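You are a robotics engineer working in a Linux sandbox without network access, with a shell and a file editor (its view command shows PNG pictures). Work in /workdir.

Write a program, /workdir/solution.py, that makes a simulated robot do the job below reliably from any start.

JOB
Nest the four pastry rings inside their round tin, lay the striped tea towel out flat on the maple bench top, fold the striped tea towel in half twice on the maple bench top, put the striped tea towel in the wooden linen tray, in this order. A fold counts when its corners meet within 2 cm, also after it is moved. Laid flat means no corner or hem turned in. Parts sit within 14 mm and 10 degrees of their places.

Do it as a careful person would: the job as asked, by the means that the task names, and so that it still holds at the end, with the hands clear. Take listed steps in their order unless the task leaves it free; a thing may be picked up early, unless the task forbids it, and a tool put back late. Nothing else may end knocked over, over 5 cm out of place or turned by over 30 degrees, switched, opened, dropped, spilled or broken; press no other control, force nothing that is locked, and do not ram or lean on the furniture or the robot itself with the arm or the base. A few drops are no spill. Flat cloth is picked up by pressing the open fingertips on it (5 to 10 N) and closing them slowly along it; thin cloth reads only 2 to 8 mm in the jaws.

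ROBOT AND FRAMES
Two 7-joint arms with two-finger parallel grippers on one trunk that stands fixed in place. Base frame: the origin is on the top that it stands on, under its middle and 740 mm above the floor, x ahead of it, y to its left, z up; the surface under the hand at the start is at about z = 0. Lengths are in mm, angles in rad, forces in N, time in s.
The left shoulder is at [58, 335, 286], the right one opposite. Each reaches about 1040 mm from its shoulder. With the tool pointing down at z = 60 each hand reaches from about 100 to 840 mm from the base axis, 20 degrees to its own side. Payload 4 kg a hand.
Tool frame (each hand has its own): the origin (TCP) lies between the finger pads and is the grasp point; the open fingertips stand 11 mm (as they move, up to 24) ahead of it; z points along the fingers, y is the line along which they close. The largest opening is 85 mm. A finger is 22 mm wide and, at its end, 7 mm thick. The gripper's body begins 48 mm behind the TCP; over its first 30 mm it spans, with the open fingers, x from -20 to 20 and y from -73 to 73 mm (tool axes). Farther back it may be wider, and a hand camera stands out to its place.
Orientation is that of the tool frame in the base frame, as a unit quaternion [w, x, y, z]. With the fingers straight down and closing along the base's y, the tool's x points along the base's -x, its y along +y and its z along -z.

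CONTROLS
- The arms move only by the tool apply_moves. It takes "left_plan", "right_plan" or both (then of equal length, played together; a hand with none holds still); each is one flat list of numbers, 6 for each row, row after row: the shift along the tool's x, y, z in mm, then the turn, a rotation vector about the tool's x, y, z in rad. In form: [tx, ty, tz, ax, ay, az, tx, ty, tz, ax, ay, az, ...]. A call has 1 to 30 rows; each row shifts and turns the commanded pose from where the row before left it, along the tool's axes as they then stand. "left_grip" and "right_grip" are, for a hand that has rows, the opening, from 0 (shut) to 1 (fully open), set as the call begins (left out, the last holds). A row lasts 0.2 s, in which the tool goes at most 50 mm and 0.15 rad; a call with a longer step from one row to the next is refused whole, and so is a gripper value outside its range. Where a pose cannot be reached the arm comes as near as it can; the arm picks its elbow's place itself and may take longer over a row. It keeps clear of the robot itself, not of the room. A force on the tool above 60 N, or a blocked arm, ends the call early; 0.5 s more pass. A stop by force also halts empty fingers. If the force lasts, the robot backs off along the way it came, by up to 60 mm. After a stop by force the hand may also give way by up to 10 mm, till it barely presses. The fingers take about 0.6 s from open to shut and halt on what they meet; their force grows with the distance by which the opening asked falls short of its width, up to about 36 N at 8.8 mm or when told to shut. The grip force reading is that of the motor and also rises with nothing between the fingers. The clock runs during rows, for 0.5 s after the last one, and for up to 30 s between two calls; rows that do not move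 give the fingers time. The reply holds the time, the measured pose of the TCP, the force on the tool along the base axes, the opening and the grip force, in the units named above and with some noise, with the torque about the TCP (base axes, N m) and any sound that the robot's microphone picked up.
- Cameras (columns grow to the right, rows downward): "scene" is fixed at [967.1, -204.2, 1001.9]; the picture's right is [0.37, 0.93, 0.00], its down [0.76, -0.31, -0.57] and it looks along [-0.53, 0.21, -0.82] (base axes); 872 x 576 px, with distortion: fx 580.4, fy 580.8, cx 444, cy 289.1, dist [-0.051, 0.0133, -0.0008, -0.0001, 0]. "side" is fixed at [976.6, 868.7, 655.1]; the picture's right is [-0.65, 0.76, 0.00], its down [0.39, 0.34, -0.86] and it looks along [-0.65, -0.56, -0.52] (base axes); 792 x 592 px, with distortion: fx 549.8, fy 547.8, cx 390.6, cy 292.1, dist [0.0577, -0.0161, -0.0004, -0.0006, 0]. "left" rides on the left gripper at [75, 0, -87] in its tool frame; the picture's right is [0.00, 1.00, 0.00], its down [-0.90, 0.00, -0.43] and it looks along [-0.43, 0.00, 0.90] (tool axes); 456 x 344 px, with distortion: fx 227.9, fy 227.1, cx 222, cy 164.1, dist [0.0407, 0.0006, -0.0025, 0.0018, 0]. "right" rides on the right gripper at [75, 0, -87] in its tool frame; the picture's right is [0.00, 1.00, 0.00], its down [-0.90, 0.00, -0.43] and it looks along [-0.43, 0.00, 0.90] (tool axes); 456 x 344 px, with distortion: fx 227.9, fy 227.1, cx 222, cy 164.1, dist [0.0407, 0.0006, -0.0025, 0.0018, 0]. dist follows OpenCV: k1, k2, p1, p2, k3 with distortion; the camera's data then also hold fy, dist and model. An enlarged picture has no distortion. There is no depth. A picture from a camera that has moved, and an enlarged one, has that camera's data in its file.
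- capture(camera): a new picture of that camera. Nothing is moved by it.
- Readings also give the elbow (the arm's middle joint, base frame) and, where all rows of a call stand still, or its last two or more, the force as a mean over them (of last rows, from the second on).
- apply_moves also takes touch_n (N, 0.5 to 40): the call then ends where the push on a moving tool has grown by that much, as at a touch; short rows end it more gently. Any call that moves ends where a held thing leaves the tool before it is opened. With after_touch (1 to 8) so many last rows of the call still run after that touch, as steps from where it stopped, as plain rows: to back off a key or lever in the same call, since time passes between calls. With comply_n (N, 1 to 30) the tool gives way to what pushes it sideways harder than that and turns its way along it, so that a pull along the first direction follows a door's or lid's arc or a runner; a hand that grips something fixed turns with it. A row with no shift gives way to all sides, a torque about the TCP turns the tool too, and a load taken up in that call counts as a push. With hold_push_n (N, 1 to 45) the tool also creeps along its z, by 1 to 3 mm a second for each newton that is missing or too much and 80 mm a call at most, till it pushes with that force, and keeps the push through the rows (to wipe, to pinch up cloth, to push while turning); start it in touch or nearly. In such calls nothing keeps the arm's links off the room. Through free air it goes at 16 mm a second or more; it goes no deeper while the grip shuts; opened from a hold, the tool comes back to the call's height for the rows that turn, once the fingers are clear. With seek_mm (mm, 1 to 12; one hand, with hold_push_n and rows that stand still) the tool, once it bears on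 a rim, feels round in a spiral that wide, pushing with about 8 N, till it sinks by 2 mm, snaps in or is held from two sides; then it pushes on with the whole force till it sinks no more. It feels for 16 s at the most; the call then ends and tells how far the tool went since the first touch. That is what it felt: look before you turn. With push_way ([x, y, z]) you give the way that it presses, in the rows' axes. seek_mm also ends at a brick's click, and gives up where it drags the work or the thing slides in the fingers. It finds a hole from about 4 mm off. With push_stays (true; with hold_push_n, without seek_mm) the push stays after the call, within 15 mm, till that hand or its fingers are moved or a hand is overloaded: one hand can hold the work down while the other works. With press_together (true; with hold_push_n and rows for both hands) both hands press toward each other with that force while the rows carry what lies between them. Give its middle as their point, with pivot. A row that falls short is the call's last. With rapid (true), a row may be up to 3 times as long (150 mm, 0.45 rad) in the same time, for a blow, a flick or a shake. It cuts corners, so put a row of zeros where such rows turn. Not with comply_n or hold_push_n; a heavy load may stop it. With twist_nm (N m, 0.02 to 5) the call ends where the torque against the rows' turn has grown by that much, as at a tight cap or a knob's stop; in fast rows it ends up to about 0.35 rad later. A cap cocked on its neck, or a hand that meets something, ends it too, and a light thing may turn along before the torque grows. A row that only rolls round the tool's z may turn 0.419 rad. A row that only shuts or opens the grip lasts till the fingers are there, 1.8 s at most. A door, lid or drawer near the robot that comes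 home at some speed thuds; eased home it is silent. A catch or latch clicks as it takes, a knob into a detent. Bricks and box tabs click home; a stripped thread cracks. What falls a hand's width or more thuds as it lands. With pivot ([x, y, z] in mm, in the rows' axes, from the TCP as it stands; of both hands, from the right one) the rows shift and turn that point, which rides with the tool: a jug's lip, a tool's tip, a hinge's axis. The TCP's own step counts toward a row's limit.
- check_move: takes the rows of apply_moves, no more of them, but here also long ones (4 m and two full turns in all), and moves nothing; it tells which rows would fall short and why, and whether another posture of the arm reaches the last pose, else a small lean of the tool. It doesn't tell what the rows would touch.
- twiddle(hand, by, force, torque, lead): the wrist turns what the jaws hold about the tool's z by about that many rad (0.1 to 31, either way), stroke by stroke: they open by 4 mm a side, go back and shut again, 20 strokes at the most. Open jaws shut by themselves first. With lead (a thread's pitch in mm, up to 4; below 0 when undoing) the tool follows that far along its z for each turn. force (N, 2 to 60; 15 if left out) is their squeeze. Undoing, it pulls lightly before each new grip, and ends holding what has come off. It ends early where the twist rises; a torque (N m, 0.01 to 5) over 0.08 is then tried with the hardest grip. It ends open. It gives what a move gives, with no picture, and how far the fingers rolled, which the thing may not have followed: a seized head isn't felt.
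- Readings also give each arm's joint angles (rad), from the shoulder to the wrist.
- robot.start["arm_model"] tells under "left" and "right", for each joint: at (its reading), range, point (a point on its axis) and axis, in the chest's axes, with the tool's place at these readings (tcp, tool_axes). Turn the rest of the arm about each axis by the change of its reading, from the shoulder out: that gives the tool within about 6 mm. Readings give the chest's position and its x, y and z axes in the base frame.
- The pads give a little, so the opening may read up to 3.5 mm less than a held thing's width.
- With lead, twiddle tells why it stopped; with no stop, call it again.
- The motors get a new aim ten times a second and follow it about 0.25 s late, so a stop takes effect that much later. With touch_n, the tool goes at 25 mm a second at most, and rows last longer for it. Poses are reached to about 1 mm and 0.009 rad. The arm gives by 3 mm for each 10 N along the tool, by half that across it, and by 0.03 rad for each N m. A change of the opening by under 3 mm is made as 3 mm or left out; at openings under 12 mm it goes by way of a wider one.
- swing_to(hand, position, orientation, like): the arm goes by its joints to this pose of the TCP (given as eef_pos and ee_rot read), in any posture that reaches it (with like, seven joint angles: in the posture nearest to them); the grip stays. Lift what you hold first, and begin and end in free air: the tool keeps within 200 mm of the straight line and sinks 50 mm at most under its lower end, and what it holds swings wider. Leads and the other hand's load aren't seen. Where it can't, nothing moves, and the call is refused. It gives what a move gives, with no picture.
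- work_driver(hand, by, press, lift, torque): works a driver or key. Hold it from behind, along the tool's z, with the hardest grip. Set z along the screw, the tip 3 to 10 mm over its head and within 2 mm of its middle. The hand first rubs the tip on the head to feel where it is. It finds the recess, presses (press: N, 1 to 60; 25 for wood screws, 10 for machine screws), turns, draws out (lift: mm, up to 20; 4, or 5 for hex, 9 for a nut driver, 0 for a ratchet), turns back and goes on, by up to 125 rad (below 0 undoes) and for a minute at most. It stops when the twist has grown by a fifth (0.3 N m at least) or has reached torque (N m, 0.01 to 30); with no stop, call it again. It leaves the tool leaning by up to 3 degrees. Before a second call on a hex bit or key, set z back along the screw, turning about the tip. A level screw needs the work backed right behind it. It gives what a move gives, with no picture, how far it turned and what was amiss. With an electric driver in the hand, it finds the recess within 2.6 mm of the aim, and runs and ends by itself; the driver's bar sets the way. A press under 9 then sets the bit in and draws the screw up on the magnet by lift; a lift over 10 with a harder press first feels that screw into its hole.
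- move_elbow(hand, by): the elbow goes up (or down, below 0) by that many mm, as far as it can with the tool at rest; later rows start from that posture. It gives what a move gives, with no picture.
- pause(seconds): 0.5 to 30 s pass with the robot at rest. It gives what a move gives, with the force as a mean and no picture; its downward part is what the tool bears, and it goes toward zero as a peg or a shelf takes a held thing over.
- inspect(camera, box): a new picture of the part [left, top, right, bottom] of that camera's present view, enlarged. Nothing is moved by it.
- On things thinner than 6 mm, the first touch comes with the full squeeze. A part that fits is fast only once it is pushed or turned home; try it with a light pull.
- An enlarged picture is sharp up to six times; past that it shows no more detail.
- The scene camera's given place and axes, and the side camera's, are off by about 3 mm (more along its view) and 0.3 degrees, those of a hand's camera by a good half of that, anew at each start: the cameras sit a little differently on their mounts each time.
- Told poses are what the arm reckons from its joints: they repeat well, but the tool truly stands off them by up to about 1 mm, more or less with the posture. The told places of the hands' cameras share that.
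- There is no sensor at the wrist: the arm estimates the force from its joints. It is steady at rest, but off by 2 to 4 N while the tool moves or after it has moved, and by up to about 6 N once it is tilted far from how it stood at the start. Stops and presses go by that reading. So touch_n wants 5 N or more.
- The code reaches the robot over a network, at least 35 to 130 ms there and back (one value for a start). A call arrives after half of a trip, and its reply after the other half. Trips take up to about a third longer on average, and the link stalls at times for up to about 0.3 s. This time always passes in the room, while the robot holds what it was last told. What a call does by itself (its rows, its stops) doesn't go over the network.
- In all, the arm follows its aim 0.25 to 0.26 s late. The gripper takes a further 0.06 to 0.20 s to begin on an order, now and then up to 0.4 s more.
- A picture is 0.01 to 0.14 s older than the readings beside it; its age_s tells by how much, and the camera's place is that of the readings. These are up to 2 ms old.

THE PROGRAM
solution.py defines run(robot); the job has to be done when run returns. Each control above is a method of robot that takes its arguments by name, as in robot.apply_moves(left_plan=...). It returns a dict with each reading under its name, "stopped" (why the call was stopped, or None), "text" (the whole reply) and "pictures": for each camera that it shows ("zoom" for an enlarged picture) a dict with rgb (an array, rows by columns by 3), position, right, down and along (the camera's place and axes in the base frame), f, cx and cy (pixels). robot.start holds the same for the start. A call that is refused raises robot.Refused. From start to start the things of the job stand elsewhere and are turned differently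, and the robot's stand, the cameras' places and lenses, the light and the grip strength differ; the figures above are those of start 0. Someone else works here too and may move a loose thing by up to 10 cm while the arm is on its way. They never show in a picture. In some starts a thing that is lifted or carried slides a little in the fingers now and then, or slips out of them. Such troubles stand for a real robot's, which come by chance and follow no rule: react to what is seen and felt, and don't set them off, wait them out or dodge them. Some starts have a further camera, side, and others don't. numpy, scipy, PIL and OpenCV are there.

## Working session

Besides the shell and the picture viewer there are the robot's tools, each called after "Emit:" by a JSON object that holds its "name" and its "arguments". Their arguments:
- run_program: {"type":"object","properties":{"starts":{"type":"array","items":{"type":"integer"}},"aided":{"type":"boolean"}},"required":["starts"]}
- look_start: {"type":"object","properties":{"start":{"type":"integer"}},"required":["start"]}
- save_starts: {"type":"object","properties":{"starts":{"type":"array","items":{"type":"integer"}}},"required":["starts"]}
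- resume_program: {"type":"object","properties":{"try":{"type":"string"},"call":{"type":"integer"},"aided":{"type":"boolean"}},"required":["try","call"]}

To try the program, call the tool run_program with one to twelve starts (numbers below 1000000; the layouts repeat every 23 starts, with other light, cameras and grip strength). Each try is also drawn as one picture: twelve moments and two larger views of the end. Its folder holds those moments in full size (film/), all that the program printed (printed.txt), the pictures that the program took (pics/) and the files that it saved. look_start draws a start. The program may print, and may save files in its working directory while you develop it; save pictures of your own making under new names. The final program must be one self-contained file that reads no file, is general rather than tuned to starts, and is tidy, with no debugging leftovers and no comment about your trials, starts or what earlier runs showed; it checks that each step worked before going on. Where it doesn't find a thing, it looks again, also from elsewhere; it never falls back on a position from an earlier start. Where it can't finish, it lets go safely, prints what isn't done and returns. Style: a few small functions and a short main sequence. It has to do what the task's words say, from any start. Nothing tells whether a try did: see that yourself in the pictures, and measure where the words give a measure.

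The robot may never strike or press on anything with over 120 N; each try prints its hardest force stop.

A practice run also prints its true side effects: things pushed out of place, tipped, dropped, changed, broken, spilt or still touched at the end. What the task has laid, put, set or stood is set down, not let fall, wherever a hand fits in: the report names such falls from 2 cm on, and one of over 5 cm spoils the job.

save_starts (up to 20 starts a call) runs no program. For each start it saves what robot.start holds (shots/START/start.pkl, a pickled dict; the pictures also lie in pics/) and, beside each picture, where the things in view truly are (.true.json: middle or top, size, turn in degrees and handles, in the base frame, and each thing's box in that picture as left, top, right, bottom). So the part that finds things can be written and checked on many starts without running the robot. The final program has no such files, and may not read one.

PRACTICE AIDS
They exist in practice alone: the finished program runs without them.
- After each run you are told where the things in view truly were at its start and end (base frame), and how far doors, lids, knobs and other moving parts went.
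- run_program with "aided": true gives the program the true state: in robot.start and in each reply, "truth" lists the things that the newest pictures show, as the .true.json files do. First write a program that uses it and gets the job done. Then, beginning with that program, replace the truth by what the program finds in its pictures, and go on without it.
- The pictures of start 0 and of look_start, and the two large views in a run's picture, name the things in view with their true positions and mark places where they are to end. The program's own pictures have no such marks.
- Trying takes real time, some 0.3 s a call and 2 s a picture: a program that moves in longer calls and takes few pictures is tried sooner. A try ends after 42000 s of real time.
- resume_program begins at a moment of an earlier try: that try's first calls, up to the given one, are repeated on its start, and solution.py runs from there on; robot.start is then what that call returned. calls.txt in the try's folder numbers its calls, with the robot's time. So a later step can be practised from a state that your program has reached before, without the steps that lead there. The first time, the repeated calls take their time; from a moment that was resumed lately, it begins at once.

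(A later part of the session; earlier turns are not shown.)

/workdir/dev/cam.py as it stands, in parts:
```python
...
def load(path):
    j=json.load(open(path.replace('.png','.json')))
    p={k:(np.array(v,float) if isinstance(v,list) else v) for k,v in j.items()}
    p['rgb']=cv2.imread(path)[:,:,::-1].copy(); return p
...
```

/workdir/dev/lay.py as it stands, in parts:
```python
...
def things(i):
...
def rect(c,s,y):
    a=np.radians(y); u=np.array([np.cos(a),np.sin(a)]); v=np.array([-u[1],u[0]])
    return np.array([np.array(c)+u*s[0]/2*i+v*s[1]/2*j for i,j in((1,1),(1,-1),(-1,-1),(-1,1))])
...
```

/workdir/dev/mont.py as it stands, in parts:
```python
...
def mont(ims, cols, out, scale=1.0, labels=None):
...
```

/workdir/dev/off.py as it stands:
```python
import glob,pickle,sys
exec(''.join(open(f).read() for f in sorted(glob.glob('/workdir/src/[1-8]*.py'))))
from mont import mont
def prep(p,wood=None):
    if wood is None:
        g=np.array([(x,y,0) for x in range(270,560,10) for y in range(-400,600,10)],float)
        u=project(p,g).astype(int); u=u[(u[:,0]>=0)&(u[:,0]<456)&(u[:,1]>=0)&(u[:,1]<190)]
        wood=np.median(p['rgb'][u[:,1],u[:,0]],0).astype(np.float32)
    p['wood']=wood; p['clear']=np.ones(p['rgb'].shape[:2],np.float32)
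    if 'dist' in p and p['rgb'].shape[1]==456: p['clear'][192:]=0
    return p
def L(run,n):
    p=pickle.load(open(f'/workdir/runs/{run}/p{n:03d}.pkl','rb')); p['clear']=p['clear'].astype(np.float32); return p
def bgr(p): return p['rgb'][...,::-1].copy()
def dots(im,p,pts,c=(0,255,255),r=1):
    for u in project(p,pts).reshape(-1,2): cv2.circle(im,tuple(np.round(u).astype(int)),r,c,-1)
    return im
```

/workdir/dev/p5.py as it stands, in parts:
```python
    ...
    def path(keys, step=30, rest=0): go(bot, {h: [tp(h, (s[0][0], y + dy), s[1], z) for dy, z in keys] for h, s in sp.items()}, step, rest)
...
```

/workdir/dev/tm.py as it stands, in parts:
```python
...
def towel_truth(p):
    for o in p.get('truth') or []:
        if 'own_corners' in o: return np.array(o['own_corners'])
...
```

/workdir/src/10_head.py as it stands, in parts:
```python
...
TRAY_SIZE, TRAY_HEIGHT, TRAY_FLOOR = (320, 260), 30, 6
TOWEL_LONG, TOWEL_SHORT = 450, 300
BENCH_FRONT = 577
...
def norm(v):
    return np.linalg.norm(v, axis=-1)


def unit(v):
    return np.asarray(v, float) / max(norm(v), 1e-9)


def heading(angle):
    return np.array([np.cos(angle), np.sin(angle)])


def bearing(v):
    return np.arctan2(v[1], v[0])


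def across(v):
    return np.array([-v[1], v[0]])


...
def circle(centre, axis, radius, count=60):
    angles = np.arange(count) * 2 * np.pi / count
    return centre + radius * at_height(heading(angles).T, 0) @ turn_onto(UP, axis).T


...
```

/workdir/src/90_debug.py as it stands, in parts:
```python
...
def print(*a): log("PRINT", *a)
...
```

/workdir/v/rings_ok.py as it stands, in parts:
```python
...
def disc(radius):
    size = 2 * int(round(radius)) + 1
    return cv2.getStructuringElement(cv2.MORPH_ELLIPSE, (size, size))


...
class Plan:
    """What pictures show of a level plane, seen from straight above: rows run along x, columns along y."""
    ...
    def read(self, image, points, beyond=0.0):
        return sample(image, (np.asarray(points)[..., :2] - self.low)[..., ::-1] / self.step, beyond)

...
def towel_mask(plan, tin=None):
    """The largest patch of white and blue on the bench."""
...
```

View /workdir/v/a.png

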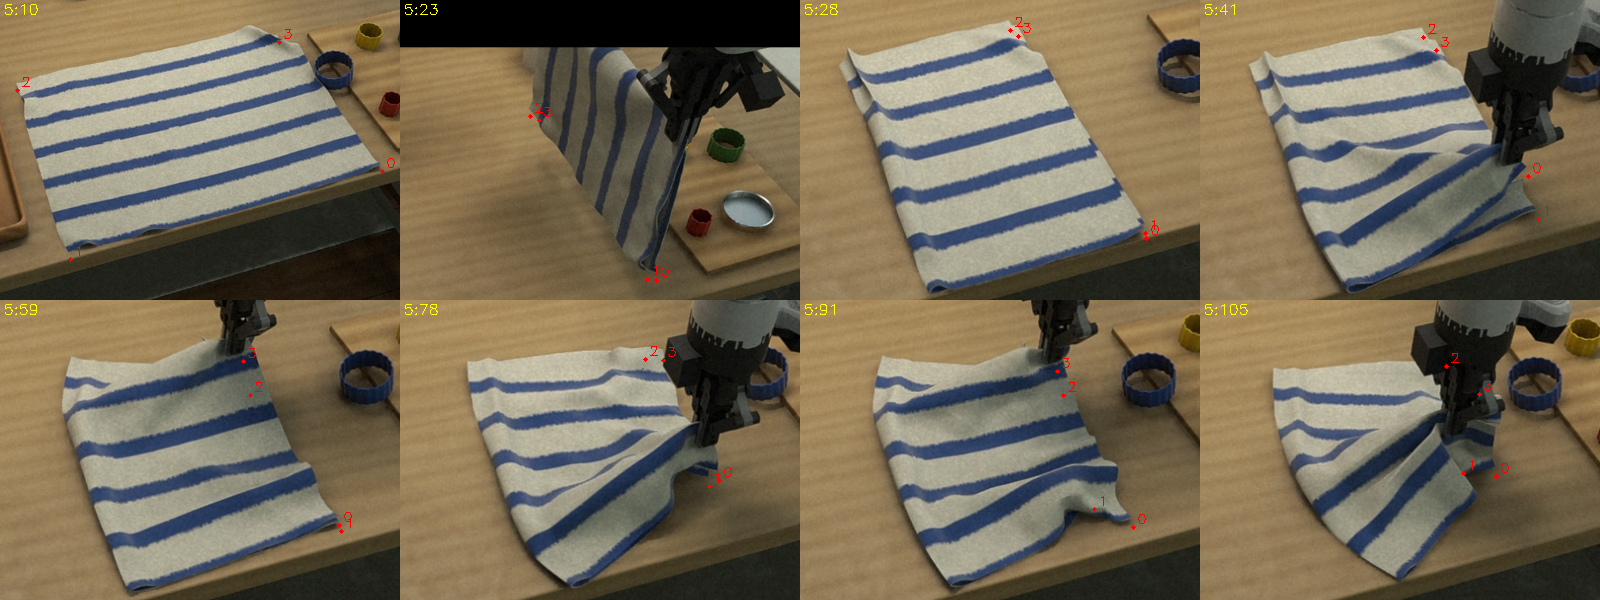

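```bash
cd /workdir && tail -2 runs/018_start5/log.txt; for s in 0 5 10 16; do tail -2 runs/017_start$s/log.txt | cut -c1-150; done; sed -n 1,40p runs/018_start5/log.txt | cut -c1-190; cat dev/lay.py | head -40; ls shots | head -50
```

```text
[126|257] TRUTH back [[525,233,4],[465,186,1],[305,245,4],[347,245,13]] 0.38 44.00
[126|257] real 1430.64

[108|202] real 1642.15

[68|116] real 1018.08

[53|87] real 866.63

[62|108] real 959.41
[2|0] TRUTH begin [[598,288,7],[591,-177,0],[278,-174,3],[294,263,2]] 0.95 23.00
[2|0] gap {k:0}
[3|95]    mv l[299, 641, 331] F[1, 2, -1] w85.1/0.1 r[300, -440, 400] F[0, 1, -1] w85.1/0.0 1
[4|98]    mv l[315, 202, 24] F[-1, 0, 4] w40.9/0.1 r[311, -101, 26] F[0, -1, 0] w40.3/0.1 13
[5|100]    mv l[315, 202, 24] F[0, 0, 4] w40.9/0.6 r[312, -101, 24] F[-1, -2, 5] w40.9/0.7 3
[6|101]    mv l[288, 201, 24] F[1, 1, 3] w40.9/0.2 r[285, -102, 24] F[0, -1, 2] w40.9/0.4 4
[7|102]    mv l[287, 202, 99] F[0, 1, -1] w40.3/0.0 r[284, -102, 98] F[1, -2, -2] w40.3/0.0 2
[8|103]    mv l[288, 201, 119] F[0, 1, -1] w40.3/0.1 r[284, -102, 121] F[0, -1, -2] w40.3/0.1 1
[9|106]    mv l[300, 640, 330] F[0, 2, 0] w85.1/0.1 r[298, -440, 400] F[-2, -1, 0] w85.1/0.1 11
[10|106] TRUTH wiped [[573,288,9],[571,-174,1],[247,-174,3],[271,274,2]] 0.96 22.00
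[11|110]    mv l[561, 56, 21] F[0, 2, 4] w56.8/1.3 r[275, 57, 21] F[1, 0, 2] w56.3/0.2 17
[12|112]    mv l[561, 56, 21] F[0, 2, 7] w56.8/1.5 r[275, 58, 22] F[-1, -2, 7] w54.0/2.5 4
[13|113]    mv l[562, 57, 23] F[0, 3, 9] w46.8/3.0 r[276, 58, 23] F[-2, -3, 7] w44.5/1.9 1
[14|115]    mv l[562, 57, 24] F[0, 3, 8] w39.5/0.7 r[276, 57, 24] F[-2, -2, 10] w38.4/1.8 1
[15|116]    mv l[562, 57, 25] F[1, 3, 8] w29.1/1.9 r[275, 59, 25] F[0, -2, 10] w28.8/2.7 1
[16|117]    mv l[561, 57, 25] F[-1, 2, 8] w23.2/0.1 r[276, 58, 26] F[1, 0, 7] w22.4/1.6 1
[17|119]    mv l[561, 56, 26] F[0, 1, 6] w15.7/1.6 r[275, 58, 26] F[0, -1, 7] w15.1/0.9 1
[18|121]    mv l[561, 56, 26] F[0, 1, 8] w9.2/0.0 r[275, 58, 26] F[-1, -1, 7] w7.3/0.1 1
[19|122]    mv l[560, 56, 26] F[1, 0, 3] w9.2/0.0 r[275, 57, 26] F[0, 0, 1] w7.6/0.0 1
[20|127]    mv l[560, 57, 26] F[-1, 1, 4] w2.8/11.6 r[274, 56, 26] F[-1, 0, 2] w3.1/23.1 1
[21|128]    mv l[560, 57, 49] F[1, 0, 0] w2.8/11.6 r[274, 57, 50] F[0, 0, 0] w3.1/22.9 1
[21|128] PINCH 56 7 steps 9.20 7.30 > 2.8/12 3.1/23
[22|134]    mv l[562, 206, 300] F[1, 0, 0] w2.8/11.4 r[276, 206, 300] F[-1, -2, -2] w3.1/23.5 17
[23|134] TRUTH hang1 [[574,225,68],[565,219,62],[240,204,70],[256,211,74]] 0.07 293.00
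[24|138]    mv l[562, -43, 30] F[0, 1, 0] w2.8/11.6 r[277, -42, 30] F[0, -1, 0] w3.1/23.3 15
[25|139]    mv l[562, -43, 30] F[1, 1, -1] w42.0/0.1 r[277, -42, 30] F[0, -1, -1] w42.0/0.1 1
[26|140]    mv l[562, -43, 121] F[0, 2, 0] w42.0/0.1 r[277, -42, 120] F[0, -1, -2] w42.0/0.1 4
[27|145]    mv l[304, 640, 330] F[2, 1, -2] w85.1/0.1 r[302, -438, 401] F[0, -2, 0] w85.1/0.2 16
[28|145] TRUTH fold1 [[579,163,14],[568,170,6],[238,159,1],[253,163,3]] 0.50 25.00
[29|149]    mv l[402, 56, 266] F[-1, 1, 0] w85.1/0.0 14
[32|153]    mv l[299, 638, 330] F[0, 2, 0] w85.1/0.0 13
[33|158]    mv l[518, 151, 23] F[2, 1, 2] w56.3/0.5 15
[34|159]    mv l[518, 151, 22] F[1, 1, 7] w56.8/1.0 4
[35|161]    mv l[519, 151, 26] F[2, 0, 7] w11.5/29.5 2
[36|163]    mv l[519, 152, 27] F[1, 1, 2] w15.1/1.5 1
[37|164]    mv l[519, 151, 27] F[2, 1, 2] w15.1/1.8 1
[38|165]    mv l[518, 151, 27] F[2, 1, 2] w12.0/25.6 1
[39|166]    mv l[518, 152, 51] F[0, 1, -1] w12.0/26.1 1
[39|166] PINCH 56 7 slow 11.50 > 12.0/26
[40|167]    mv l[518, 148, 85] F[2, 1, -1] w12.0/25.9 1
import json,numpy as np,cv2
def things(i):
    out={}
    for j in (i,i+23):
      for c in ('scene','side','left','right'):
        try: t=json.load(open(f'/workdir/shots/{j}/pics/000_{c}.true.json'))['things']
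        except Exception: continue
        for o in t:
            k=o['name']
            if 'tray' in k and 'linen' in k and 'top' in o:
                out['tray']=(o['top'][:2],[260,320],o['yaw'])
            elif 'drying' in k: out['board']=(o['centre'][:2],o['size'][:2],o['yaw'])
            elif 'bench' in k: out['bench']=(o['top'][:2],o['size'],o['yaw'])
            elif 'round tin' in k: out['tin']=o['centre'][:2]
            elif 'tea towel' in k: out['towel']=o['centre'][:2]
    return out
def rect(c,s,y):
    a=np.radians(y); u=np.array([np.cos(a),np.sin(a)]); v=np.array([-u[1],u[0]])
    return np.array([np.array(c)+u*s[0]/2*i+v*s[1]/2*j for i,j in((1,1),(1,-1),(-1,-1),(-1,1))])
if __name__=='__main__':
  from mont import mont
  ims=[]
  for i in range(23):
    o=things(i)
    M=np.zeros((700,1500),np.uint8)
    px=lambda P:np.round(np.stack([P[...,1]+700,P[...,0]+50],-1)).astype(np.int32)
    M[:627]=1
    for k in('tray','board'): cv2.fillPoly(M,[px(rect(*o[k]))],0)
    tr=rect(*o['tray']); bo=rect(*o['board'])
    M[:,:int(700+o['tray'][0][1])]=0; M[:,int(700+o['board'][0][1]):]=0
    for c,r in((o['tin'],36),((60,330),48),((60,-330),48),((0,0),55)): cv2.circle(M,tuple(px(np.array(c,float))),r,0,-1)
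    D=cv2.distanceTransform(M,cv2.DIST_L2,5); D[:70]=0
    res=[]
    for th in range(0,180,5):
        R=rect((0,0),(300,450),th); E=np.concatenate([np.linspace(R[k],R[(k+1)%4],25) for k in range(4)])
        cs=np.array([(x,y) for x in range(240,440,5) for y in range(-100,350,5)],float)
        P=px(cs[:,None]+E); cl=D[np.clip(P[...,1],0,699),np.clip(P[...,0],0,1499)].min(1)
        k=cl.argmax(); res.append((round(float(cl[k])),th,cs[k].astype(int).tolist()))
    print(i,'gap',int(tr[:,1].max()),int(bo[:,1].min()),int(bo[:,1].min()-tr[:,1].max()),'B',max(res[:3]+res[-2:]),'A',max(res[16:21]),'best',max(res))
0
1
10
11
12
13
14
15
16
17
18
19
2
20
21
22
23
24
25
26
27
28
29
3
30
31
32
33
34
35
36
37
38
39
4
5
6
7
8
9
```

```bash
cd /workdir && cat > /tmp/l.py <<'E'
import sys; sys.path.insert(0,'/workdir/dev')
from lay import *
for i in range(23):
    o=things(i); tr=rect(*o['tray']); bo=rect(*o['board'])
    print(i,'tray',np.round(o['tray'][0]).astype(int),round(o['tray'][2]),'ymax',int(tr[:,1].max()),'at x',int(tr[tr[:,1].argmax(),0]),'| board',np.round(o['board'][0]).astype(int),round(o['board'][2]),'ymin',int(bo[:,1].min()),'| tin',np.round(o['tin']).astype(int),'towel',np.round(o['towel']).astype(int),'gap',int(bo[:,1].min()-tr[:,1].max()))
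E
python3 /tmp/l.py; python3 -c "
import json
t=json.load(open('/workdir/shots/0/pics/000_scene.true.json'))
for o in t['things']: print({k:v for k,v in o.items() if k!='box'})
print([k for k in t])"
```

```text
0 tray [ 341 -292] 97 ymax -143 at x 483 | board [372 478] 96 ymin 369 | tin [479 573] towel [318 198] gap 512
1 tray [ 284 -146] 82 ymax 5 at x 143 | board [401 508] 92 ymin 408 | tin [518 488] towel [364 185] gap 403
2 tray [ 372 -275] 107 ymax -103 at x 487 | board [402 500] 90 ymin 405 | tin [544 508] towel [325 169] gap 508
3 tray [ 332 -360] 77 ymax -197 at x 205 | board [419 397] 97 ymin 286 | tin [533 329] towel [380  98] gap 483
4 tray [ 347 -270] 105 ymax -103 at x 467 | board [402 500] 90 ymin 405 | tin [491 571] towel [410  94] gap 508
5 tray [ 371 -344] 90 ymax -214 at x 211 | board [418 418] 91 ymin 320 | tin [483 432] towel [395 109] gap 534
6 tray [ 346 -391] 93 ymax -252 at x 498 | board [408 392] 90 ymin 297 | tin [525 359] towel [392  94] gap 549
7 tray [ 329 -374] 71 ymax -198 at x 220 | board [402 400] 90 ymin 305 | tin [503 343] towel [338 -10] gap 503
8 tray [ 335 -351] 80 ymax -195 at x 200 | board [402 400] 90 ymin 305 | tin [485 473] towel [367 -15] gap 500
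9 tray [ 328 -384] 76 ymax -219 at x 204 | board [398 395] 100 ymin 278 | tin [503 492] towel [406  64] gap 497
10 tray [ 364 -282] 96 ymax -135 at x 509 | board [425 493] 93 ymin 391 | tin [496 541] towel [359 122] gap 527
11 tray [ 331 -372] 79 ymax -213 at x 198 | board [402 400] 90 ymin 305 | tin [510 376] towel [380 -18] gap 518
12 tray [ 331 -298] 89 ymax -165 at x 173 | board [402 500] 90 ymin 405 | tin [507 499] towel [374  87] gap 570
13 tray [ 374 -285] 83 ymax -136 at x 231 | board [403 503] 91 ymin 405 | tin [514 484] towel [370 170] gap 542
14 tray [ 381 -271] 91 ymax -138 at x 538 | board [388 507] 91 ymin 409 | tin [504 477] towel [347 204] gap 547
15 tray [ 348 -394] 86 ymax -253 at x 197 | board [402 400] 90 ymin 305 | tin [525 498] towel [360   0] gap 558
16 tray [ 360 -210] 102 ymax -49 at x 489 | board [391 537] 101 ymin 417 | tin [441 631] towel [323 188] gap 467
17 tray [ 328 -408] 85 ymax -264 at x 179 | board [388 405] 88 ymin 305 | tin [527 342] towel [352  15] gap 569
18 tray [ 337 -253] 93 ymax -114 at x 489 | board [413 504] 86 ymin 399 | tin [514 453] towel [343 176] gap 514
19 tray [ 330 -404] 84 ymax -257 at x 184 | board [381 393] 86 ymin 288 | tin [470 417] towel [304  80] gap 546
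20 tray [ 364 -298] 81 ymax -144 at x 226 | board [414 508] 92 ymin 408 | tin [520 518] towel [346 102] gap 552
21 tray [ 333 -361] 78 ymax -200 at x 203 | board [390 392] 93 ymin 290 | tin [458 466] towel [361  32] gap 490
22 tray [ 330 -294] 94 ymax -153 at x 480 | board [408 490] 81 ymin 375 | tin [508 513] towel [361 181] gap 528
{'name': 'shallow round tin', 'centre': [479.0, 573.0, 17.0], 'size': [72.0, 72.0, 14.0], 'yaw': -174.0, 'tilt': 0, 'foot_top_z': [10.0, 24.0]}
{'name': 'red pastry ring', 'centre': [385.0, 536.0, 24.0], 'size': [30.0, 30.0, 28.0], 'yaw': 173.0, 'tilt': 0, 'foot_top_z': [10.0, 38.0]}
{'name': 'yellow pastry ring', 'centre': [321.0, 442.0, 24.0], 'size': [40.0, 40.0, 28.0], 'yaw': -51.0, 'tilt': 0, 'foot_top_z': [10.0, 38.0]}
{'name': 'green pastry ring', 'centre': [510.0, 436.0, 24.0], 'size': [50.0, 50.0, 28.0], 'yaw': 55.0, 'tilt': 0, 'foot_top_z': [10.0, 38.0]}
{'name': 'blue pastry ring', 'centre': [417.0, 372.0, 21.0], 'size': [60.0, 60.0, 28.0], 'yaw': 25.0, 'tilt': 14, 'foot_top_z': [-2.0, 43.0]}
{'name': 'striped tea towel', 'centre': [318.0, 198.0, 26.0], 'corners': [[450.0, 309.0, 1.0], [422.0, 319.0, 2.0], [211.0, 177.0, 6.0], [217.0, 121.0, 1.0]], 'top_z': 70.0, 'own_corners': [[311.0, 229.0, 1.0], [217.0, 121.0, 1.0], [327.0, 126.0, 35.0], [450.0, 309.0, 1.0]], 'lies_open': 0.2}
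{'name': 'maple bench top', 'top': [182.0, 130.0, 0.0], 'size': [1190.0, 790.0], 'yaw': 90.0}
{'name': 'wooden linen tray', 'top': [341.0, -292.0, 6.0], 'size': [244.0, 304.0], 'yaw': 97.0}
{'name': 'long drying board', 'centre': [372.0, 478.0, 5.0], 'size': [190.0, 270.0, 10.0], 'yaw': 96.0, 'tilt': 0, 'foot_top_z': [0.0, 10.0]}
{'name': 'wooden linen tray', 'centre': [341.0, -292.0, 15.0], 'size': [260.0, 320.0, 30.0], 'yaw': 97.0, 'tilt': 0, 'foot_top_z': [0.0, 30.0]}
['time_s', 'things']
```

View /workdir/start0/pics/000_scene.png

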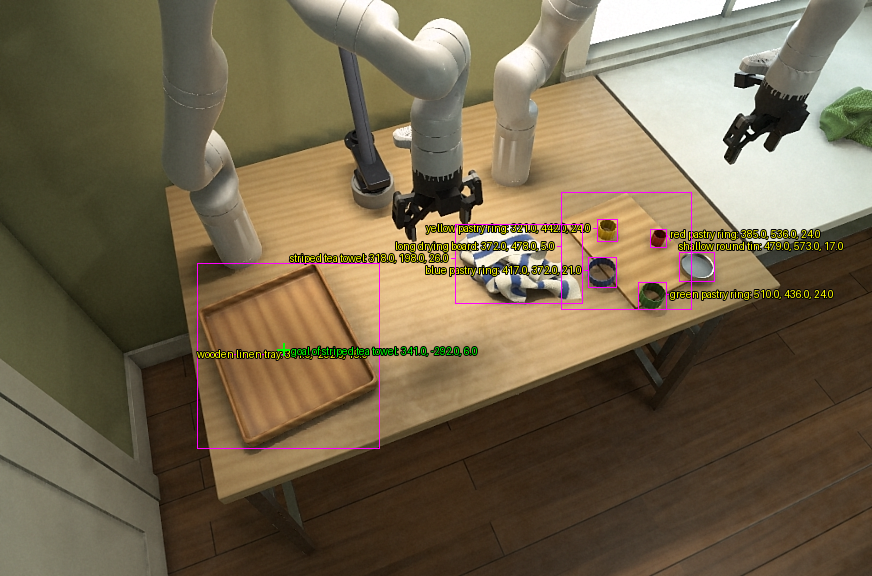

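```bash
cd /workdir && python3 - <<'E'
import sys; sys.path.insert(0,'/workdir/dev')
from lay import *
for i in range(23): print(i,things(i).get('bench'),end=' | ')
print()
from tm import *
import glob,os
for d in sorted(glob.glob('runs/01[3478]_*')):
    run=os.path.basename(d); s=[]
    for f in sorted(os.listdir(d)):
        if f.endswith('.pkl') and int(f[1:-4])>5:
            p=L(run,int(f[1:-4]))
            if p['camera']!='scene':
                t=[o for o in p['truth'] if 'own_corners' in o]
                s.append(f"{int(f[1:-4])}{p['camera'][0]}:{t[0]['lies_open'] if t else ''}")
    print(run,*s,p['rgb'].shape)
E
```

```text
0 ([182.0, 130.0], [1190.0, 790.0], 90.0) | 1 ([182.0, 130.0], [1190.0, 790.0], 90.0) | 2 ([182.0, 130.0], [1190.0, 790.0], 90.0) | 3 ([182.0, 30.0], [1190.0, 790.0], 90.0) | 4 ([182.0, 130.0], [1190.0, 790.0], 90.0) | 5 ([182.0, 80.0], [1190.0, 790.0], 90.0) | 6 ([182.0, 30.0], [1190.0, 790.0], 90.0) | 7 ([182.0, 30.0], [1190.0, 790.0], 90.0) | 8 ([182.0, 30.0], [1190.0, 790.0], 90.0) | 9 ([182.0, 30.0], [1190.0, 790.0], 90.0) | 10 ([182.0, 130.0], [1190.0, 790.0], 90.0) | 11 ([182.0, 30.0], [1190.0, 790.0], 90.0) | 12 ([182.0, 130.0], [1190.0, 790.0], 90.0) | 13 ([182.0, 130.0], [1190.0, 790.0], 90.0) | 14 ([182.0, 130.0], [1190.0, 790.0], 90.0) | 15 ([182.0, 30.0], [1190.0, 790.0], 90.0) | 16 ([182.0, 180.0], [1190.0, 790.0], 90.0) | 17 ([182.0, 30.0], [1190.0, 790.0], 90.0) | 18 ([182.0, 130.0], [1190.0, 790.0], 90.0) | 19 None | 20 ([182.0, 130.0], [1190.0, 790.0], 90.0) | 21 ([182.0, 30.0], [1190.0, 790.0], 90.0) | 22 None | 
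013_start0 10l:0.2 12l:0.2 22r:0.28 36r:0.45 50l:0.43 (347, 456, 3)
013_start12 10l:0.2 12l:0.2 22r:0.27 36r:0.56 (347, 456, 3)
013_start16 10l:0.2 12l:0.2 22r:0.26 36r:0.46 50l:0.3 (347, 456, 3)
013_start3 10l:0.21 12l:0.21 22r:0.33 36r:0.49 (577, 872, 3)
013_start5 10l:0.22 12l:0.22 22r:0.29 36r:0.53 50l:0.3 (347, 456, 3)
014_start0 10l:0.2 19r:0.28 34r:0.36 50l:0.7 (577, 872, 3)
014_start12 10l:0.2 19r:0.3 (577, 872, 3)
014_start13 10l:0.2 19r:0.25 34r:0.53 50l:0.49 (347, 456, 3)
014_start16 10l:0.2 19r:0.28 34r:0.28 51l:0.26 (347, 456, 3)
014_start19 10l:0.22 19r:0.31 34r:0.39 50l:0.31 (347, 456, 3)
014_start21 10l:0.2 19r:0.27 34r:0.47 50l:0.29 (347, 456, 3)
014_start3 10l:0.21 19r:0.26 34r:0.43 50l:0.69 69l:0.28 (347, 456, 3)
014_start5 10l:0.22 19r:0.25 34r:0.51 50l:0.48 67l:0.37 (347, 456, 3)
014_start8 10l:0.2 19r:0.21 34r:0.24 (347, 456, 3)
014_start9 10l:0.21 (347, 456, 3)
017_start0 19r:0.25 36r:0.66 60l:0.92 85l:0.96 100l:0.41 (347, 456, 3)
017_start10 19r:0.25 36r:0.62 (347, 456, 3)
017_start12 20r:0.28 38r:0.67 (347, 456, 3)
017_start13 19r:0.27 36r:0.59 (347, 456, 3)
017_start16 19r:0.25 36r:0.64 53l:0.92 (347, 456, 3)
017_start17 20r:0.26 39r:0.59 57l:0.88 (347, 456, 3)
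017_start20 20r:0.28 38r:0.65 (347, 456, 3)
017_start3 19r:0.23 36r:0.55 60l:0.92 (347, 456, 3)
017_start5 19r:0.27 36r:0.64 60l:0.95 (347, 456, 3)
018_start5 31l:0.5 42l:0.46 60l:0.42 79l:0.4 92l:0.39 106l:0.36 122l:0.37 (577, 872, 3)
```

```bash
cd /workdir && python3 dev/tm.py a 6 300 014_start0:10 014_start3:10 014_start13:10 014_start16:10 014_start19:10 014_start21:10 017_start0:19 017_start10:19 017_start12:20 017_start16:19 017_start17:20 017_start3:19 017_start0:36 017_start10:36 017_start12:38 017_start16:36 017_start17:39 017_start3:36 017_start0:60,85 017_start16:53 017_start17:57 017_start3:60 017_start5:60
```

```text
(no output)
```

View /workdir/v/a.png

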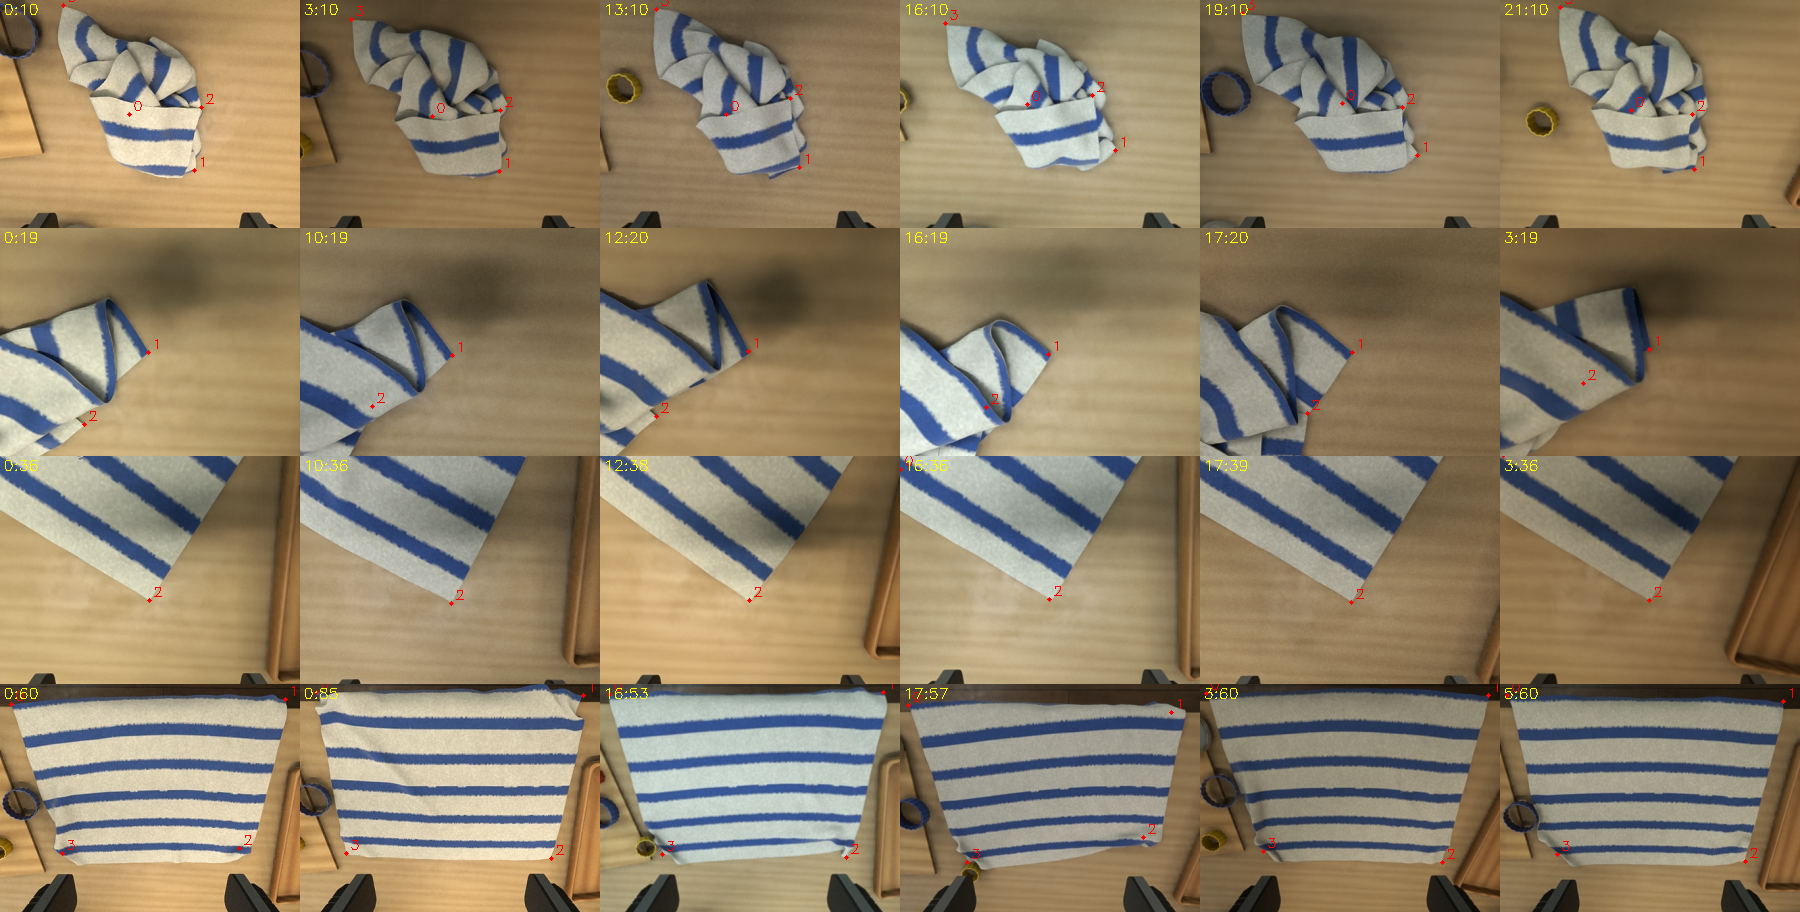

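```bash
cd /workdir && for s in 0 3 5 10 12 16 17; do echo "== $s"; grep -E "gap|TRUTH|SPAN" runs/017_start$s/log.txt | cut -c1-140; done; sed -n '/TRUTH heap/,/TRUTH laid/p' runs/017_start5/log.txt | cut -c1-170
```

```text
== 0
[6|8] gap 112.97 {slow:0,yaw:0,sweep:0}
[8|8] TRUTH heap [[311,229,1],[217,121,1],[327,126,35],[450,309,1]] 0.20 70.00
[17|26] TRUTH tail [[409,324,1],[432,27,1],[360,92,1],[393,339,213]] 0.25 236.00
[27|45] SPAN 458.60 stopped in row 25 (left hand): the force on the tool changed by as much as was asked; the commanded pose now lies on the
[29|47] TRUTH diag [[312,127,133],[249,-137,303],[217,-9,53],[245,328,303]] 0.31 326.00
[34|54] TRUTH released [[440,135,1],[566,-184,1],[279,-15,1],[545,328,44]] 0.66 67.00
[51|83] SPAN 401.10 stopped in row 9 (left hand): the force on the tool changed by as much as was asked; the commanded pose now lies on the 
[58|96] TRUTH laid [[584,357,5],[595,-112,-8],[310,-82,1],[297,323,1]] 0.92 27.00
[76|143] SPAN 419.70 stopped in row 12 (right hand): the force on the tool changed by as much as was asked; the commanded pose now lies on t
[83|155] TRUTH laid [[593,330,0],[590,-116,2],[276,-127,1],[289,342,4]] 0.96 16.00
[94|177] TRUTH fold1held [[329,321,4],[325,-104,3],[269,-130,1],[302,334,8]] 0.41 21.00
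[98|183] TRUTH fold1 [[343,329,5],[332,-114,4],[268,-129,1],[300,335,3]] 0.41 21.00
== 3
[6|8] gap 44.46 {slow:0,yaw:0,sweep:0}
[8|8] TRUTH heap [[372,127,1],[280,16,1],[387,29,32],[499,230,2]] 0.21 58.00
[17|24] TRUTH tail [[420,252,1],[407,-23,3],[376,38,1],[391,268,199]] 0.23 241.00
[27|41] SPAN 406.81 stopped in row 20 (left hand): the force on the tool changed by as much as was asked; the commanded pose now lies on the
[29|43] TRUTH diag [[303,39,132],[305,-198,257],[235,-50,12],[239,233,290]] 0.25 331.00
[34|50] TRUTH released [[437,47,1],[537,-252,68],[283,-98,1],[537,233,29]] 0.55 127.00
[51|78] SPAN 383.10 stopped in row 6 (left hand): the force on the tool changed by as much as was asked; the commanded pose now lies on the 
[58|90] TRUTH laid [[591,288,3],[588,-186,1],[267,-166,5],[292,247,1]] 0.92 28.00
[69|113] SPAN 441.00 stopped in row 12 (left hand): the held thing left the tool; the commanded pose is now the measured one
== 5
[6|8] gap 53.33 {slow:0,yaw:1,sweep:0}
[8|8] TRUTH heap [[381,131,1],[287,35,1],[411,46,33],[539,222,2]] 0.22 63.00
[17|25] TRUTH tail [[380,260,1],[400,-63,1],[367,33,2],[387,273,198]] 0.27 236.00
[27|43] SPAN 477.80 stopped in row 24 (left hand): the force on the tool changed by as much as was asked; the commanded pose now lies on the
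[29|45] TRUTH diag [[305,90,116],[245,-215,295],[183,-37,32],[238,274,289]] 0.28 326.00
[34|52] TRUTH released [[411,105,1],[573,-230,1],[282,-64,1],[538,275,30]] 0.64 67.00
[51|80] SPAN 406.00 stopped in row 10 (left hand): the force on the tool changed by as much as was asked; the commanded pose now lies on the
[58|93] TRUTH laid [[598,288,7],[591,-177,0],[278,-174,3],[294,263,2]] 0.95 23.00
== 10
[6|9] gap 127.54 {slow:0,yaw:1,sweep:0}
[8|9] TRUTH heap [[356,164,1],[270,27,1],[376,66,19],[479,259,1]] 0.19 58.00
[17|26] TRUTH tail [[441,343,7],[417,32,1],[368,109,3],[391,347,196]] 0.25 233.00
[27|43] SPAN 419.90 stopped in row 18 (left hand): the force on the tool changed by as much as was asked; the commanded pose now lies on the
[29|44] TRUTH diag [[310,120,142],[256,-102,286],[163,12,28],[241,319,288]] 0.27 328.00
[34|51] TRUTH released [[434,135,1],[584,-143,1],[274,-17,1],[539,320,28]] 0.62 64.00
[51|80] SPAN 409.40 stopped in row 10 (left hand): the force on the tool changed by as much as was asked; the commanded pose now lies on the
== 12
[6|8] gap 119.39 {slow:1,yaw:0,sweep:0}
[8|8] TRUTH heap [[369,123,1],[308,-17,1],[396,31,22],[478,233,2]] 0.20 55.00
[18|30] TRUTH tail [[430,326,9],[390,23,4],[326,114,2],[380,339,197]] 0.28 233.00
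[29|51] SPAN 421.30 stopped in row 19 (right hand): the force on the tool changed by as much as was asked; the commanded pose now lies on th
[31|52] TRUTH diag [[307,119,131],[214,-154,222],[227,31,1],[232,310,288]] 0.24 324.00
[36|61] TRUTH released [[410,135,1],[527,-187,3],[243,-12,5],[528,309,27]] 0.67 64.00
[53|91] SPAN 410.00 stopped in row 10 (right hand): the force on the tool changed by as much as was asked; the commanded pose now lies on th
== 16
[6|8] gap 184.21 {slow:0,yaw:1,sweep:0}
[8|8] TRUTH heap [[332,223,1],[259,82,2],[349,130,31],[436,328,2]] 0.20 60.00
[17|24] TRUTH tail [[431,388,1],[436,113,6],[384,176,2],[387,407,198]] 0.25 235.00
[27|44] SPAN 483.80 stopped in row 30 (left hand): the force on the tool changed by as much as was asked; the commanded pose now lies on the
[29|46] TRUTH diag [[281,223,114],[241,-82,294],[138,76,63],[237,409,289]] 0.33 326.00
[34|52] TRUTH released [[427,223,1],[571,-97,2],[287,68,1],[537,410,29]] 0.64 67.00
[44|69] SPAN 401.31 stopped in row 10 (left hand): the force on the tool changed by as much as was asked; the commanded pose now lies on the
[51|82] TRUTH laid [[594,430,-5],[599,-40,-14],[285,-27,9],[289,393,1]] 0.92 23.00
[62|108] SPAN 440.00 stopped in row 12 (left hand): the held thing left the tool; the commanded pose is now the measured one
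== 17
[6|9] gap 20.40 {slow:1,yaw:1,sweep:0}
[8|9] TRUTH heap [[363,50,1],[254,-54,1],[362,-36,34],[492,111,1]] 0.20 63.00
[18|32] TRUTH tail [[439,220,1],[431,-39,1],[372,5,3],[386,242,199]] 0.26 236.00
[30|55] SPAN 498.30 None
[32|57] TRUTH diag [[280,113,88],[241,-256,296],[179,-93,80],[236,262,289]] 0.33 327.00
[37|64] TRUTH released [[375,114,1],[589,-249,2],[297,-87,5],[536,261,29]] 0.58 66.00
[48|86] SPAN 414.30 stopped in row 11 (right hand): the force on the tool changed by as much as was asked; the commanded pose now lies on th
[55|100] TRUTH laid [[592,283,3],[587,-184,-33],[346,-164,1],[282,233,3]] 0.88 33.00
[8|8] TRUTH heap [[381,131,1],[287,35,1],[411,46,33],[539,222,2]] 0.22 63.00
[9|12]    mv l[511, 199, 24] F[0, 1, 2] w42.0/0.5 15
[10|14]    mv l[511, 199, 24] F[-1, 1, 6] w42.3/1.3 4
[11|15]    mv l[512, 200, 26] F[0, 2, 8] w4.8/0.3 2
[12|16]    mv l[512, 200, 26] F[1, 1, 2] w4.5/0.1 1
[13|17]    mv l[511, 200, 26] F[1, 1, 2] w2.5/29.7 1
[14|18]    mv l[510, 200, 50] F[1, 1, -1] w2.5/29.9 1
[14|18] PINCH fast 4.80 > 2.5/30
[15|22]    mv l[410, -74, 576] F[2, 1, 0] w2.5/30.2 17
[16|25]    mv l[390, 263, 239] F[0, 0, 0] w2.5/30.1 12
[17|25] TRUTH tail [[380,260,1],[400,-63,1],[367,33,2],[387,273,198]] 0.27 236.00
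[18|28]    mv r[374, -62, 169] F[-1, -1, 0] w85.1/0.1 11
[20|30]    mv r[400, -31, 26] F[0, 0, 0] w41.7/0.1 5
[21|31]    mv r[400, -30, 25] F[-2, -2, 7] w42.3/0.9 4
[22|33]    mv r[401, -30, 27] F[0, 0, 8] w6.4/4.5 2
[23|34]    mv r[400, -30, 28] F[2, -1, 3] w5.6/1.7 1
[24|35]    mv r[400, -31, 28] F[0, -1, 3] w2.0/30.2 1
[25|36]    mv r[399, -31, 51] F[0, -1, -2] w1.7/29.2 1
[25|36] PINCH fast 6.40 > 1.7/29
[26|38]    mv l[329, 198, 330] F[0, 2, 0] w2.5/29.9 r[331, -131, 330] F[0, 0, -1] w1.7/30.4 7
[27|43]    mv l[330, 273, 329] F[0, -3, -1] w2.5/30.0 r[331, -205, 330] F[-1, 3, -2] w1.7/30.0 25 stopped in row 24 (left hand): the force on the tool changed by as much 
[27|43] SPAN 477.80 stopped in row 24 (left hand): the force on the tool changed by as much as was asked; the commanded pose now lies on the row's line, as far along as t
[28|45]    mv l[240, 262, 330] F[1, -1, -1] w2.5/29.5 r[239, -197, 330] F[1, 2, -2] w1.7/29.6 6
[29|45] TRUTH diag [[305,90,116],[245,-215,295],[183,-37,32],[238,274,289]] 0.28 326.00
[30|48]    mv l[541, 263, 70] F[0, -1, -1] w2.5/29.3 r[540, -195, 69] F[-1, 1, -1] w1.7/29.7 13
[31|49]    mv r[540, -185, 56] F[-1, 0, 0] w1.7/29.9 1
[32|50]    mv r[540, -185, 56] F[-1, 0, -1] w41.7/0.0 1
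[33|52]    mv r[540, -186, 146] F[0, -2, -1] w41.7/0.0 4
[34|52] TRUTH released [[411,105,1],[573,-230,1],[282,-64,1],[538,275,30]] 0.64 67.00
[35|54]    mv r[306, -64, 227] F[-1, -1, -1] w85.1/0.0 7
[37|57]    mv r[319, -57, 25] F[0, -1, -1] w41.7/0.1 12
[38|59]    mv r[319, -57, 24] F[-1, 0, 8] w42.0/0.9 4
[39|60]    mv r[319, -57, 26] F[-2, -3, 7] w4.8/1.7 2
[40|61]    mv r[319, -57, 26] F[0, 0, 0] w4.5/0.2 1
[41|62]    mv r[319, -57, 26] F[-1, 0, -1] w0.0/24.3 1
[42|63]    mv r[319, -57, 51] F[0, -1, -2] w0.0/24.7 1
[42|63] PINCH fast 4.80 > 0.0/25
[43|64]    mv r[318, -56, 25] F[-1, -1, 0] w41.7/0.1 3
[44|66]    mv r[318, -56, 24] F[-2, -1, 7] w41.7/0.3 4
[45|71]    mv r[318, -56, 26] F[-1, -1, 9] w2.5/6.9 2
[46|73]    mv r[319, -55, 26] F[-1, -1, 0] w6.7/0.6 1
[47|74]    mv r[319, -56, 26] F[0, 0, 2] w6.7/0.0 1
[48|75]    mv r[318, -57, 26] F[0, 0, 2] w2.0/25.4 1
[49|76]    mv r[318, -56, 50] F[1, 0, -1] w2.0/25.3 1
[49|76] PINCH slow 2.50 > 2.0/25
[50|78]    mv l[419, 233, 345] F[1, 1, 0] w2.5/29.4 r[419, -126, 345] F[-2, -1, -1] w2.0/24.6 7
[51|80]    mv l[420, 256, 344] F[0, -2, -1] w2.5/29.8 r[419, -150, 345] F[0, 3, -1] w2.0/25.5 12 stopped in row 10 (left hand): the force on the tool changed by as much a
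[51|80] SPAN 406.00 stopped in row 10 (left hand): the force on the tool changed by as much as was asked; the commanded pose now lies on the row's line, as far along as t
[52|82]    mv l[620, 248, 340] F[0, 1, 1] w2.5/29.6 r[620, -140, 340] F[-1, -2, 0] w2.0/25.6 7
[53|86]    mv l[310, 248, 29] F[-1, -1, 0] w2.5/29.9 r[309, -142, 29] F[0, 0, 1] w2.0/25.4 17
[54|87]    mv l[310, 248, 29] F[0, 0, 0] w42.3/0.0 r[309, -142, 28] F[-1, -1, 1] w42.0/0.0 1
[55|89]    mv l[310, 248, 119] F[0, 2, 1] w42.3/0.0 r[309, -142, 119] F[0, -1, 0] w42.0/0.0 4
[56|90]    mv l[310, 248, 120] F[0, 2, 1] w42.3/0.1 r[310, -141, 120] F[-1, -1, 0] w42.0/0.1 1
[57|93]    mv l[301, 640, 328] F[1, 2, -1] w85.1/0.1 r[300, -440, 399] F[-1, -1, -1] w85.1/0.1 10
[58|93] TRUTH laid [[598,288,7],[591,-177,0],[278,-174,3],[294,263,2]] 0.95 23.00
```

```bash
cd /workdir && sed -i 's/^TOWEL_LONG, TOWEL_SHORT = 450, 300/TOWEL_LONG, TOWEL_SHORT = 470, 315/' src/10_head.py && cat > src/27_cloth.py <<'E'


Cloth = namedtuple("Cloth", "plan mask outline")
Sheet = namedtuple("Sheet", "corners hems missing")  # from the far left corner and the left hem on, anticlockwise


def find_cloth(picture, z):
    plan = Plan([picture], (110, -620), (BENCH_FRONT, 560), z, 1.5)
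    mask = towel_mask(plan)
    if mask.sum() * plan.step ** 2 < 4000:
        return None
    contour = max(cv2.findContours(mask.astype(np.uint8), cv2.RETR_EXTERNAL, cv2.CHAIN_APPROX_NONE)[0], key=len)[:, 0]
    return Cloth(plan, mask, plan.points[contour[:, 1], contour[:, 0]])


def cloth_area(cloth):
    return cloth.mask.sum() * cloth.plan.step ** 2


def cloth_near(cloth, at, radius):
    points = cloth.plan.points[cloth.mask]
    return points[norm(points - at) < radius]


def cloth_tip(cloth, score):
    """The outline's point with the highest score, and the direction from it into the cloth."""
    tip = cloth.outline[np.argmax(score)]
    return tip, unit(cloth_near(cloth, tip, 60).mean(0) - tip)


def free_corner(cloth):
    """The point of a heap that sticks out farthest and is most like a square corner."""
    filled = cv2.filter2D(cloth.mask.astype(np.float32), -1, disc(30 / cloth.plan.step).astype(np.float32))
    share = cloth.plan.read(filled, cloth.outline) / disc(30 / cloth.plan.step).sum()
    return cloth_tip(cloth, norm(cloth.outline - cloth.plan.points[cloth.mask].mean(0)) - 300 * np.abs(share - 0.25))


def hem_line(outline, a, b, first, last):
    """A point on, and the direction of, the outline along the given stretch of the way from a to b."""
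    along, aside = ((outline - a) @ np.array([unit(b - a), across(unit(b - a))]).T).T
    points = outline[(along > first) & (along < last) & (np.abs(aside) < 50)]
    if len(points) < 8:
        return a, unit(b - a)
    line = cv2.fitLine(points.astype(np.float32), cv2.DIST_L1, 0, 0.01, 0.01).ravel().astype(float)
    return line[2:], line[:2]


def crossing(one, other):
    return one[0] + one[1] * ((other[0] - one[0]) @ across(other[1])) / (one[1] @ across(other[1]) + 1e-9)


def fit_sheet(cloth):
    """Cloth as a four-sided sheet: where its hems would meet, their middles, and how much of each corner is missing."""
    outline = cloth.outline
    angle = (np.radians(cv2.minAreaRect(outline.astype(np.float32))[2]) + np.pi / 4) % (np.pi / 2) - np.pi / 4
    corners = [outline[np.argmax(outline @ heading(angle + np.pi / 4 + k * np.pi / 2))] for k in range(4)]
    for _ in range(2):
        corners = [crossing(*(hem_line(outline, a, b, 25, 0.45 * norm(b - a)) for b in (corners[k - 1], corners[k - 3])))
                   for k, a in enumerate(corners)]
    hems = [crossing(hem_line(outline, a, b, 0.35 * norm(b - a), 0.65 * norm(b - a)), ((a + b) / 2, across(unit(b - a))))
            for a, b in zip(corners, corners[1:] + corners)]
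    return Sheet(np.array(corners), np.array(hems), np.array([norm(outline - corner).min() for corner in corners]))


def side_lengths(sheet):
    return norm(sheet.corners - sheet.hems) + norm(np.roll(sheet.corners, -1, 0) - sheet.hems)


def stripe_direction(cloth, at, radius):
    """The way the stripes run around a place."""
    blue = cv2.GaussianBlur(cloth.plan.masks["blue"].astype(np.float32), (0, 0), 2)
    slopes = np.stack(np.gradient(blue), -1)[norm(cloth.plan.points - at) < radius]
    return np.linalg.eigh(slopes.T @ slopes)[1][:, 0]
E
cat > dev/v1.py <<'E'
import sys; sys.path.insert(0,'/workdir/dev')
from tm import *
np.set_printoptions(precision=0,suppress=True,linewidth=200)
ims=[]
def draw(cl,pts,mid,r=280):
    im=np.clip(cl.plan.rgb*[150,120,85],0,255).astype(np.uint8)[...,::-1].copy(); im[~cl.plan.seen]=0
    px=lambda P:tuple(np.round((np.asarray(P)[:2]-cl.plan.low)/cl.plan.step).astype(int)[::-1].tolist())
    for q in cl.outline: cv2.circle(im,px(q),0,(0,255,0),-1)
    for q,c in pts: cv2.circle(im,px(q),3,c,-1)
    c=px(mid)[0]; w=int(r/cl.plan.step); im=np.pad(im,((0,0),(w,w),(0,0)))
    return im[::-1,c:c+2*w][:,::-1].copy()
if __name__=='__main__':
  for run,n in [('014_start%d'%s,10) for s in (0,3,5,8,9,12,13,16,19,21)]:
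    p=L(run,n); cl=find_cloth(p,2); c=towel_truth(p); t,d=free_corner(cl); print(run,t-c[3,:2],np.degrees(bearing(d)),cloth_area(cl))
    if len(ims)<4: ims.append(draw(cl,[(t,(0,0,255)),(t+42*d,(255,0,255))],t))
  for run,n in [('017_start0',60),('017_start0',85),('017_start16',53),('017_start17',57),('017_start3',60),('017_start5',60),('018_start5',31),('017_start0',100)]:
    p=L(run,n); cl=find_cloth(p,2); c=towel_truth(p); s=fit_sheet(cl); print(run,s.corners.tolist().__repr__()[:0],s.corners.ravel(),'miss',s.missing,'len',side_lengths(s),'area',round(cloth_area(cl)/470/315,3),'T',c[:,:2].ravel(), stripe_direction(cl,s.corners.mean(0),60)*100)
    ims.append(draw(cl,[(q,(0,0,255)) for q in s.corners]+[(q,(255,0,255)) for q in s.hems]+[(q,(0,255,255)) for q in c],s.corners.mean(0)))
  mont(ims,4,'/workdir/v/a.png')
E
python3 dev/v1.py
```

```text
014_start0 [-2.  1.] -153.08077854765216 32690.25
014_start3 [-0. -2.] -141.55333570630768 34254.0
014_start5 [-2. -0.] -150.4956000547766 35113.5
014_start8 [-2. -4.] -147.49086942841677 33120.0
014_start9 [-8. -0.] -150.88244805379048 34267.5
014_start12 [-4. -1.] -140.922439715853 32283.0
014_start13 [-0. -0.] -146.44317105454357 33486.75
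014_start16 [-4. -2.] -138.02279948392047 32325.75
014_start19 [-2.  0.] -137.90952504768006 36542.25
014_start21 [-0.  0.] -143.03238538224028 33921.0
017_start0  [ 577.  357.  268.  337.  275. -107.  576. -114.] miss [ 1. 25. 21.  1.] len [309. 444. 302. 471.] area 0.925 T [ 584.  357.  595. -112.  310.  -82.  297.  323.] [   3. -100.]
017_start0  [ 576.  334.  285.  348.  273. -126.  577. -127.] miss [ 2.  6.  8. 18.] len [292. 474. 303. 461.] area 0.95 T [ 593.  330.  590. -116.  276. -127.  289.  342.] [   1. -100.]
017_start16  [576. 428. 265. 380. 301. -41. 576. -42.] miss [ 1. 16.  4.  0.] len [317. 422. 275. 470.] area 0.916 T [594. 430. 599. -40. 285. -27. 289. 393.] [   5. -100.]
017_start17  [ 576.  282.  263.  231.  341. -199.  577. -190.] miss [ 2. 23.  1.  1.] len [318. 437. 235. 472.] area 0.876 T [ 592.  283.  587. -184.  346. -164.  282.  233.] [   8. -100.]
017_start3  [ 577.  284.  268.  251.  261. -170.  576. -185.] miss [ 1. 23.  8.  1.] len [310. 421. 316. 469.] area 0.931 T [ 591.  288.  588. -186.  267. -166.  292.  247.] [  -1. -100.]
017_start5  [ 576.  286.  269.  268.  269. -168.  577. -180.] miss [ 0. 25. 11.  2.] len [310. 436. 308. 466.] area 0.962 T [ 598.  288.  591. -177.  278. -174.  294.  263.] [  -1. -100.]
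018_start5  [545. 171. 239. 159. 245. -56. 545. -65.] miss [2. 4. 3. 3.] len [306. 215. 300. 236.] area 0.47 T [579. 163. 568. 170. 238. 159. 253. 163.] [   2. -100.]
017_start0  [ 431.  337.  301.  340.  267. -128.  393. -148.] miss [2. 2. 6. 4.] len [130. 469. 128. 487.] area 0.424 T [ 343.  329.  332. -114.  268. -129.  300.  335.] [  -4. -100.]
```

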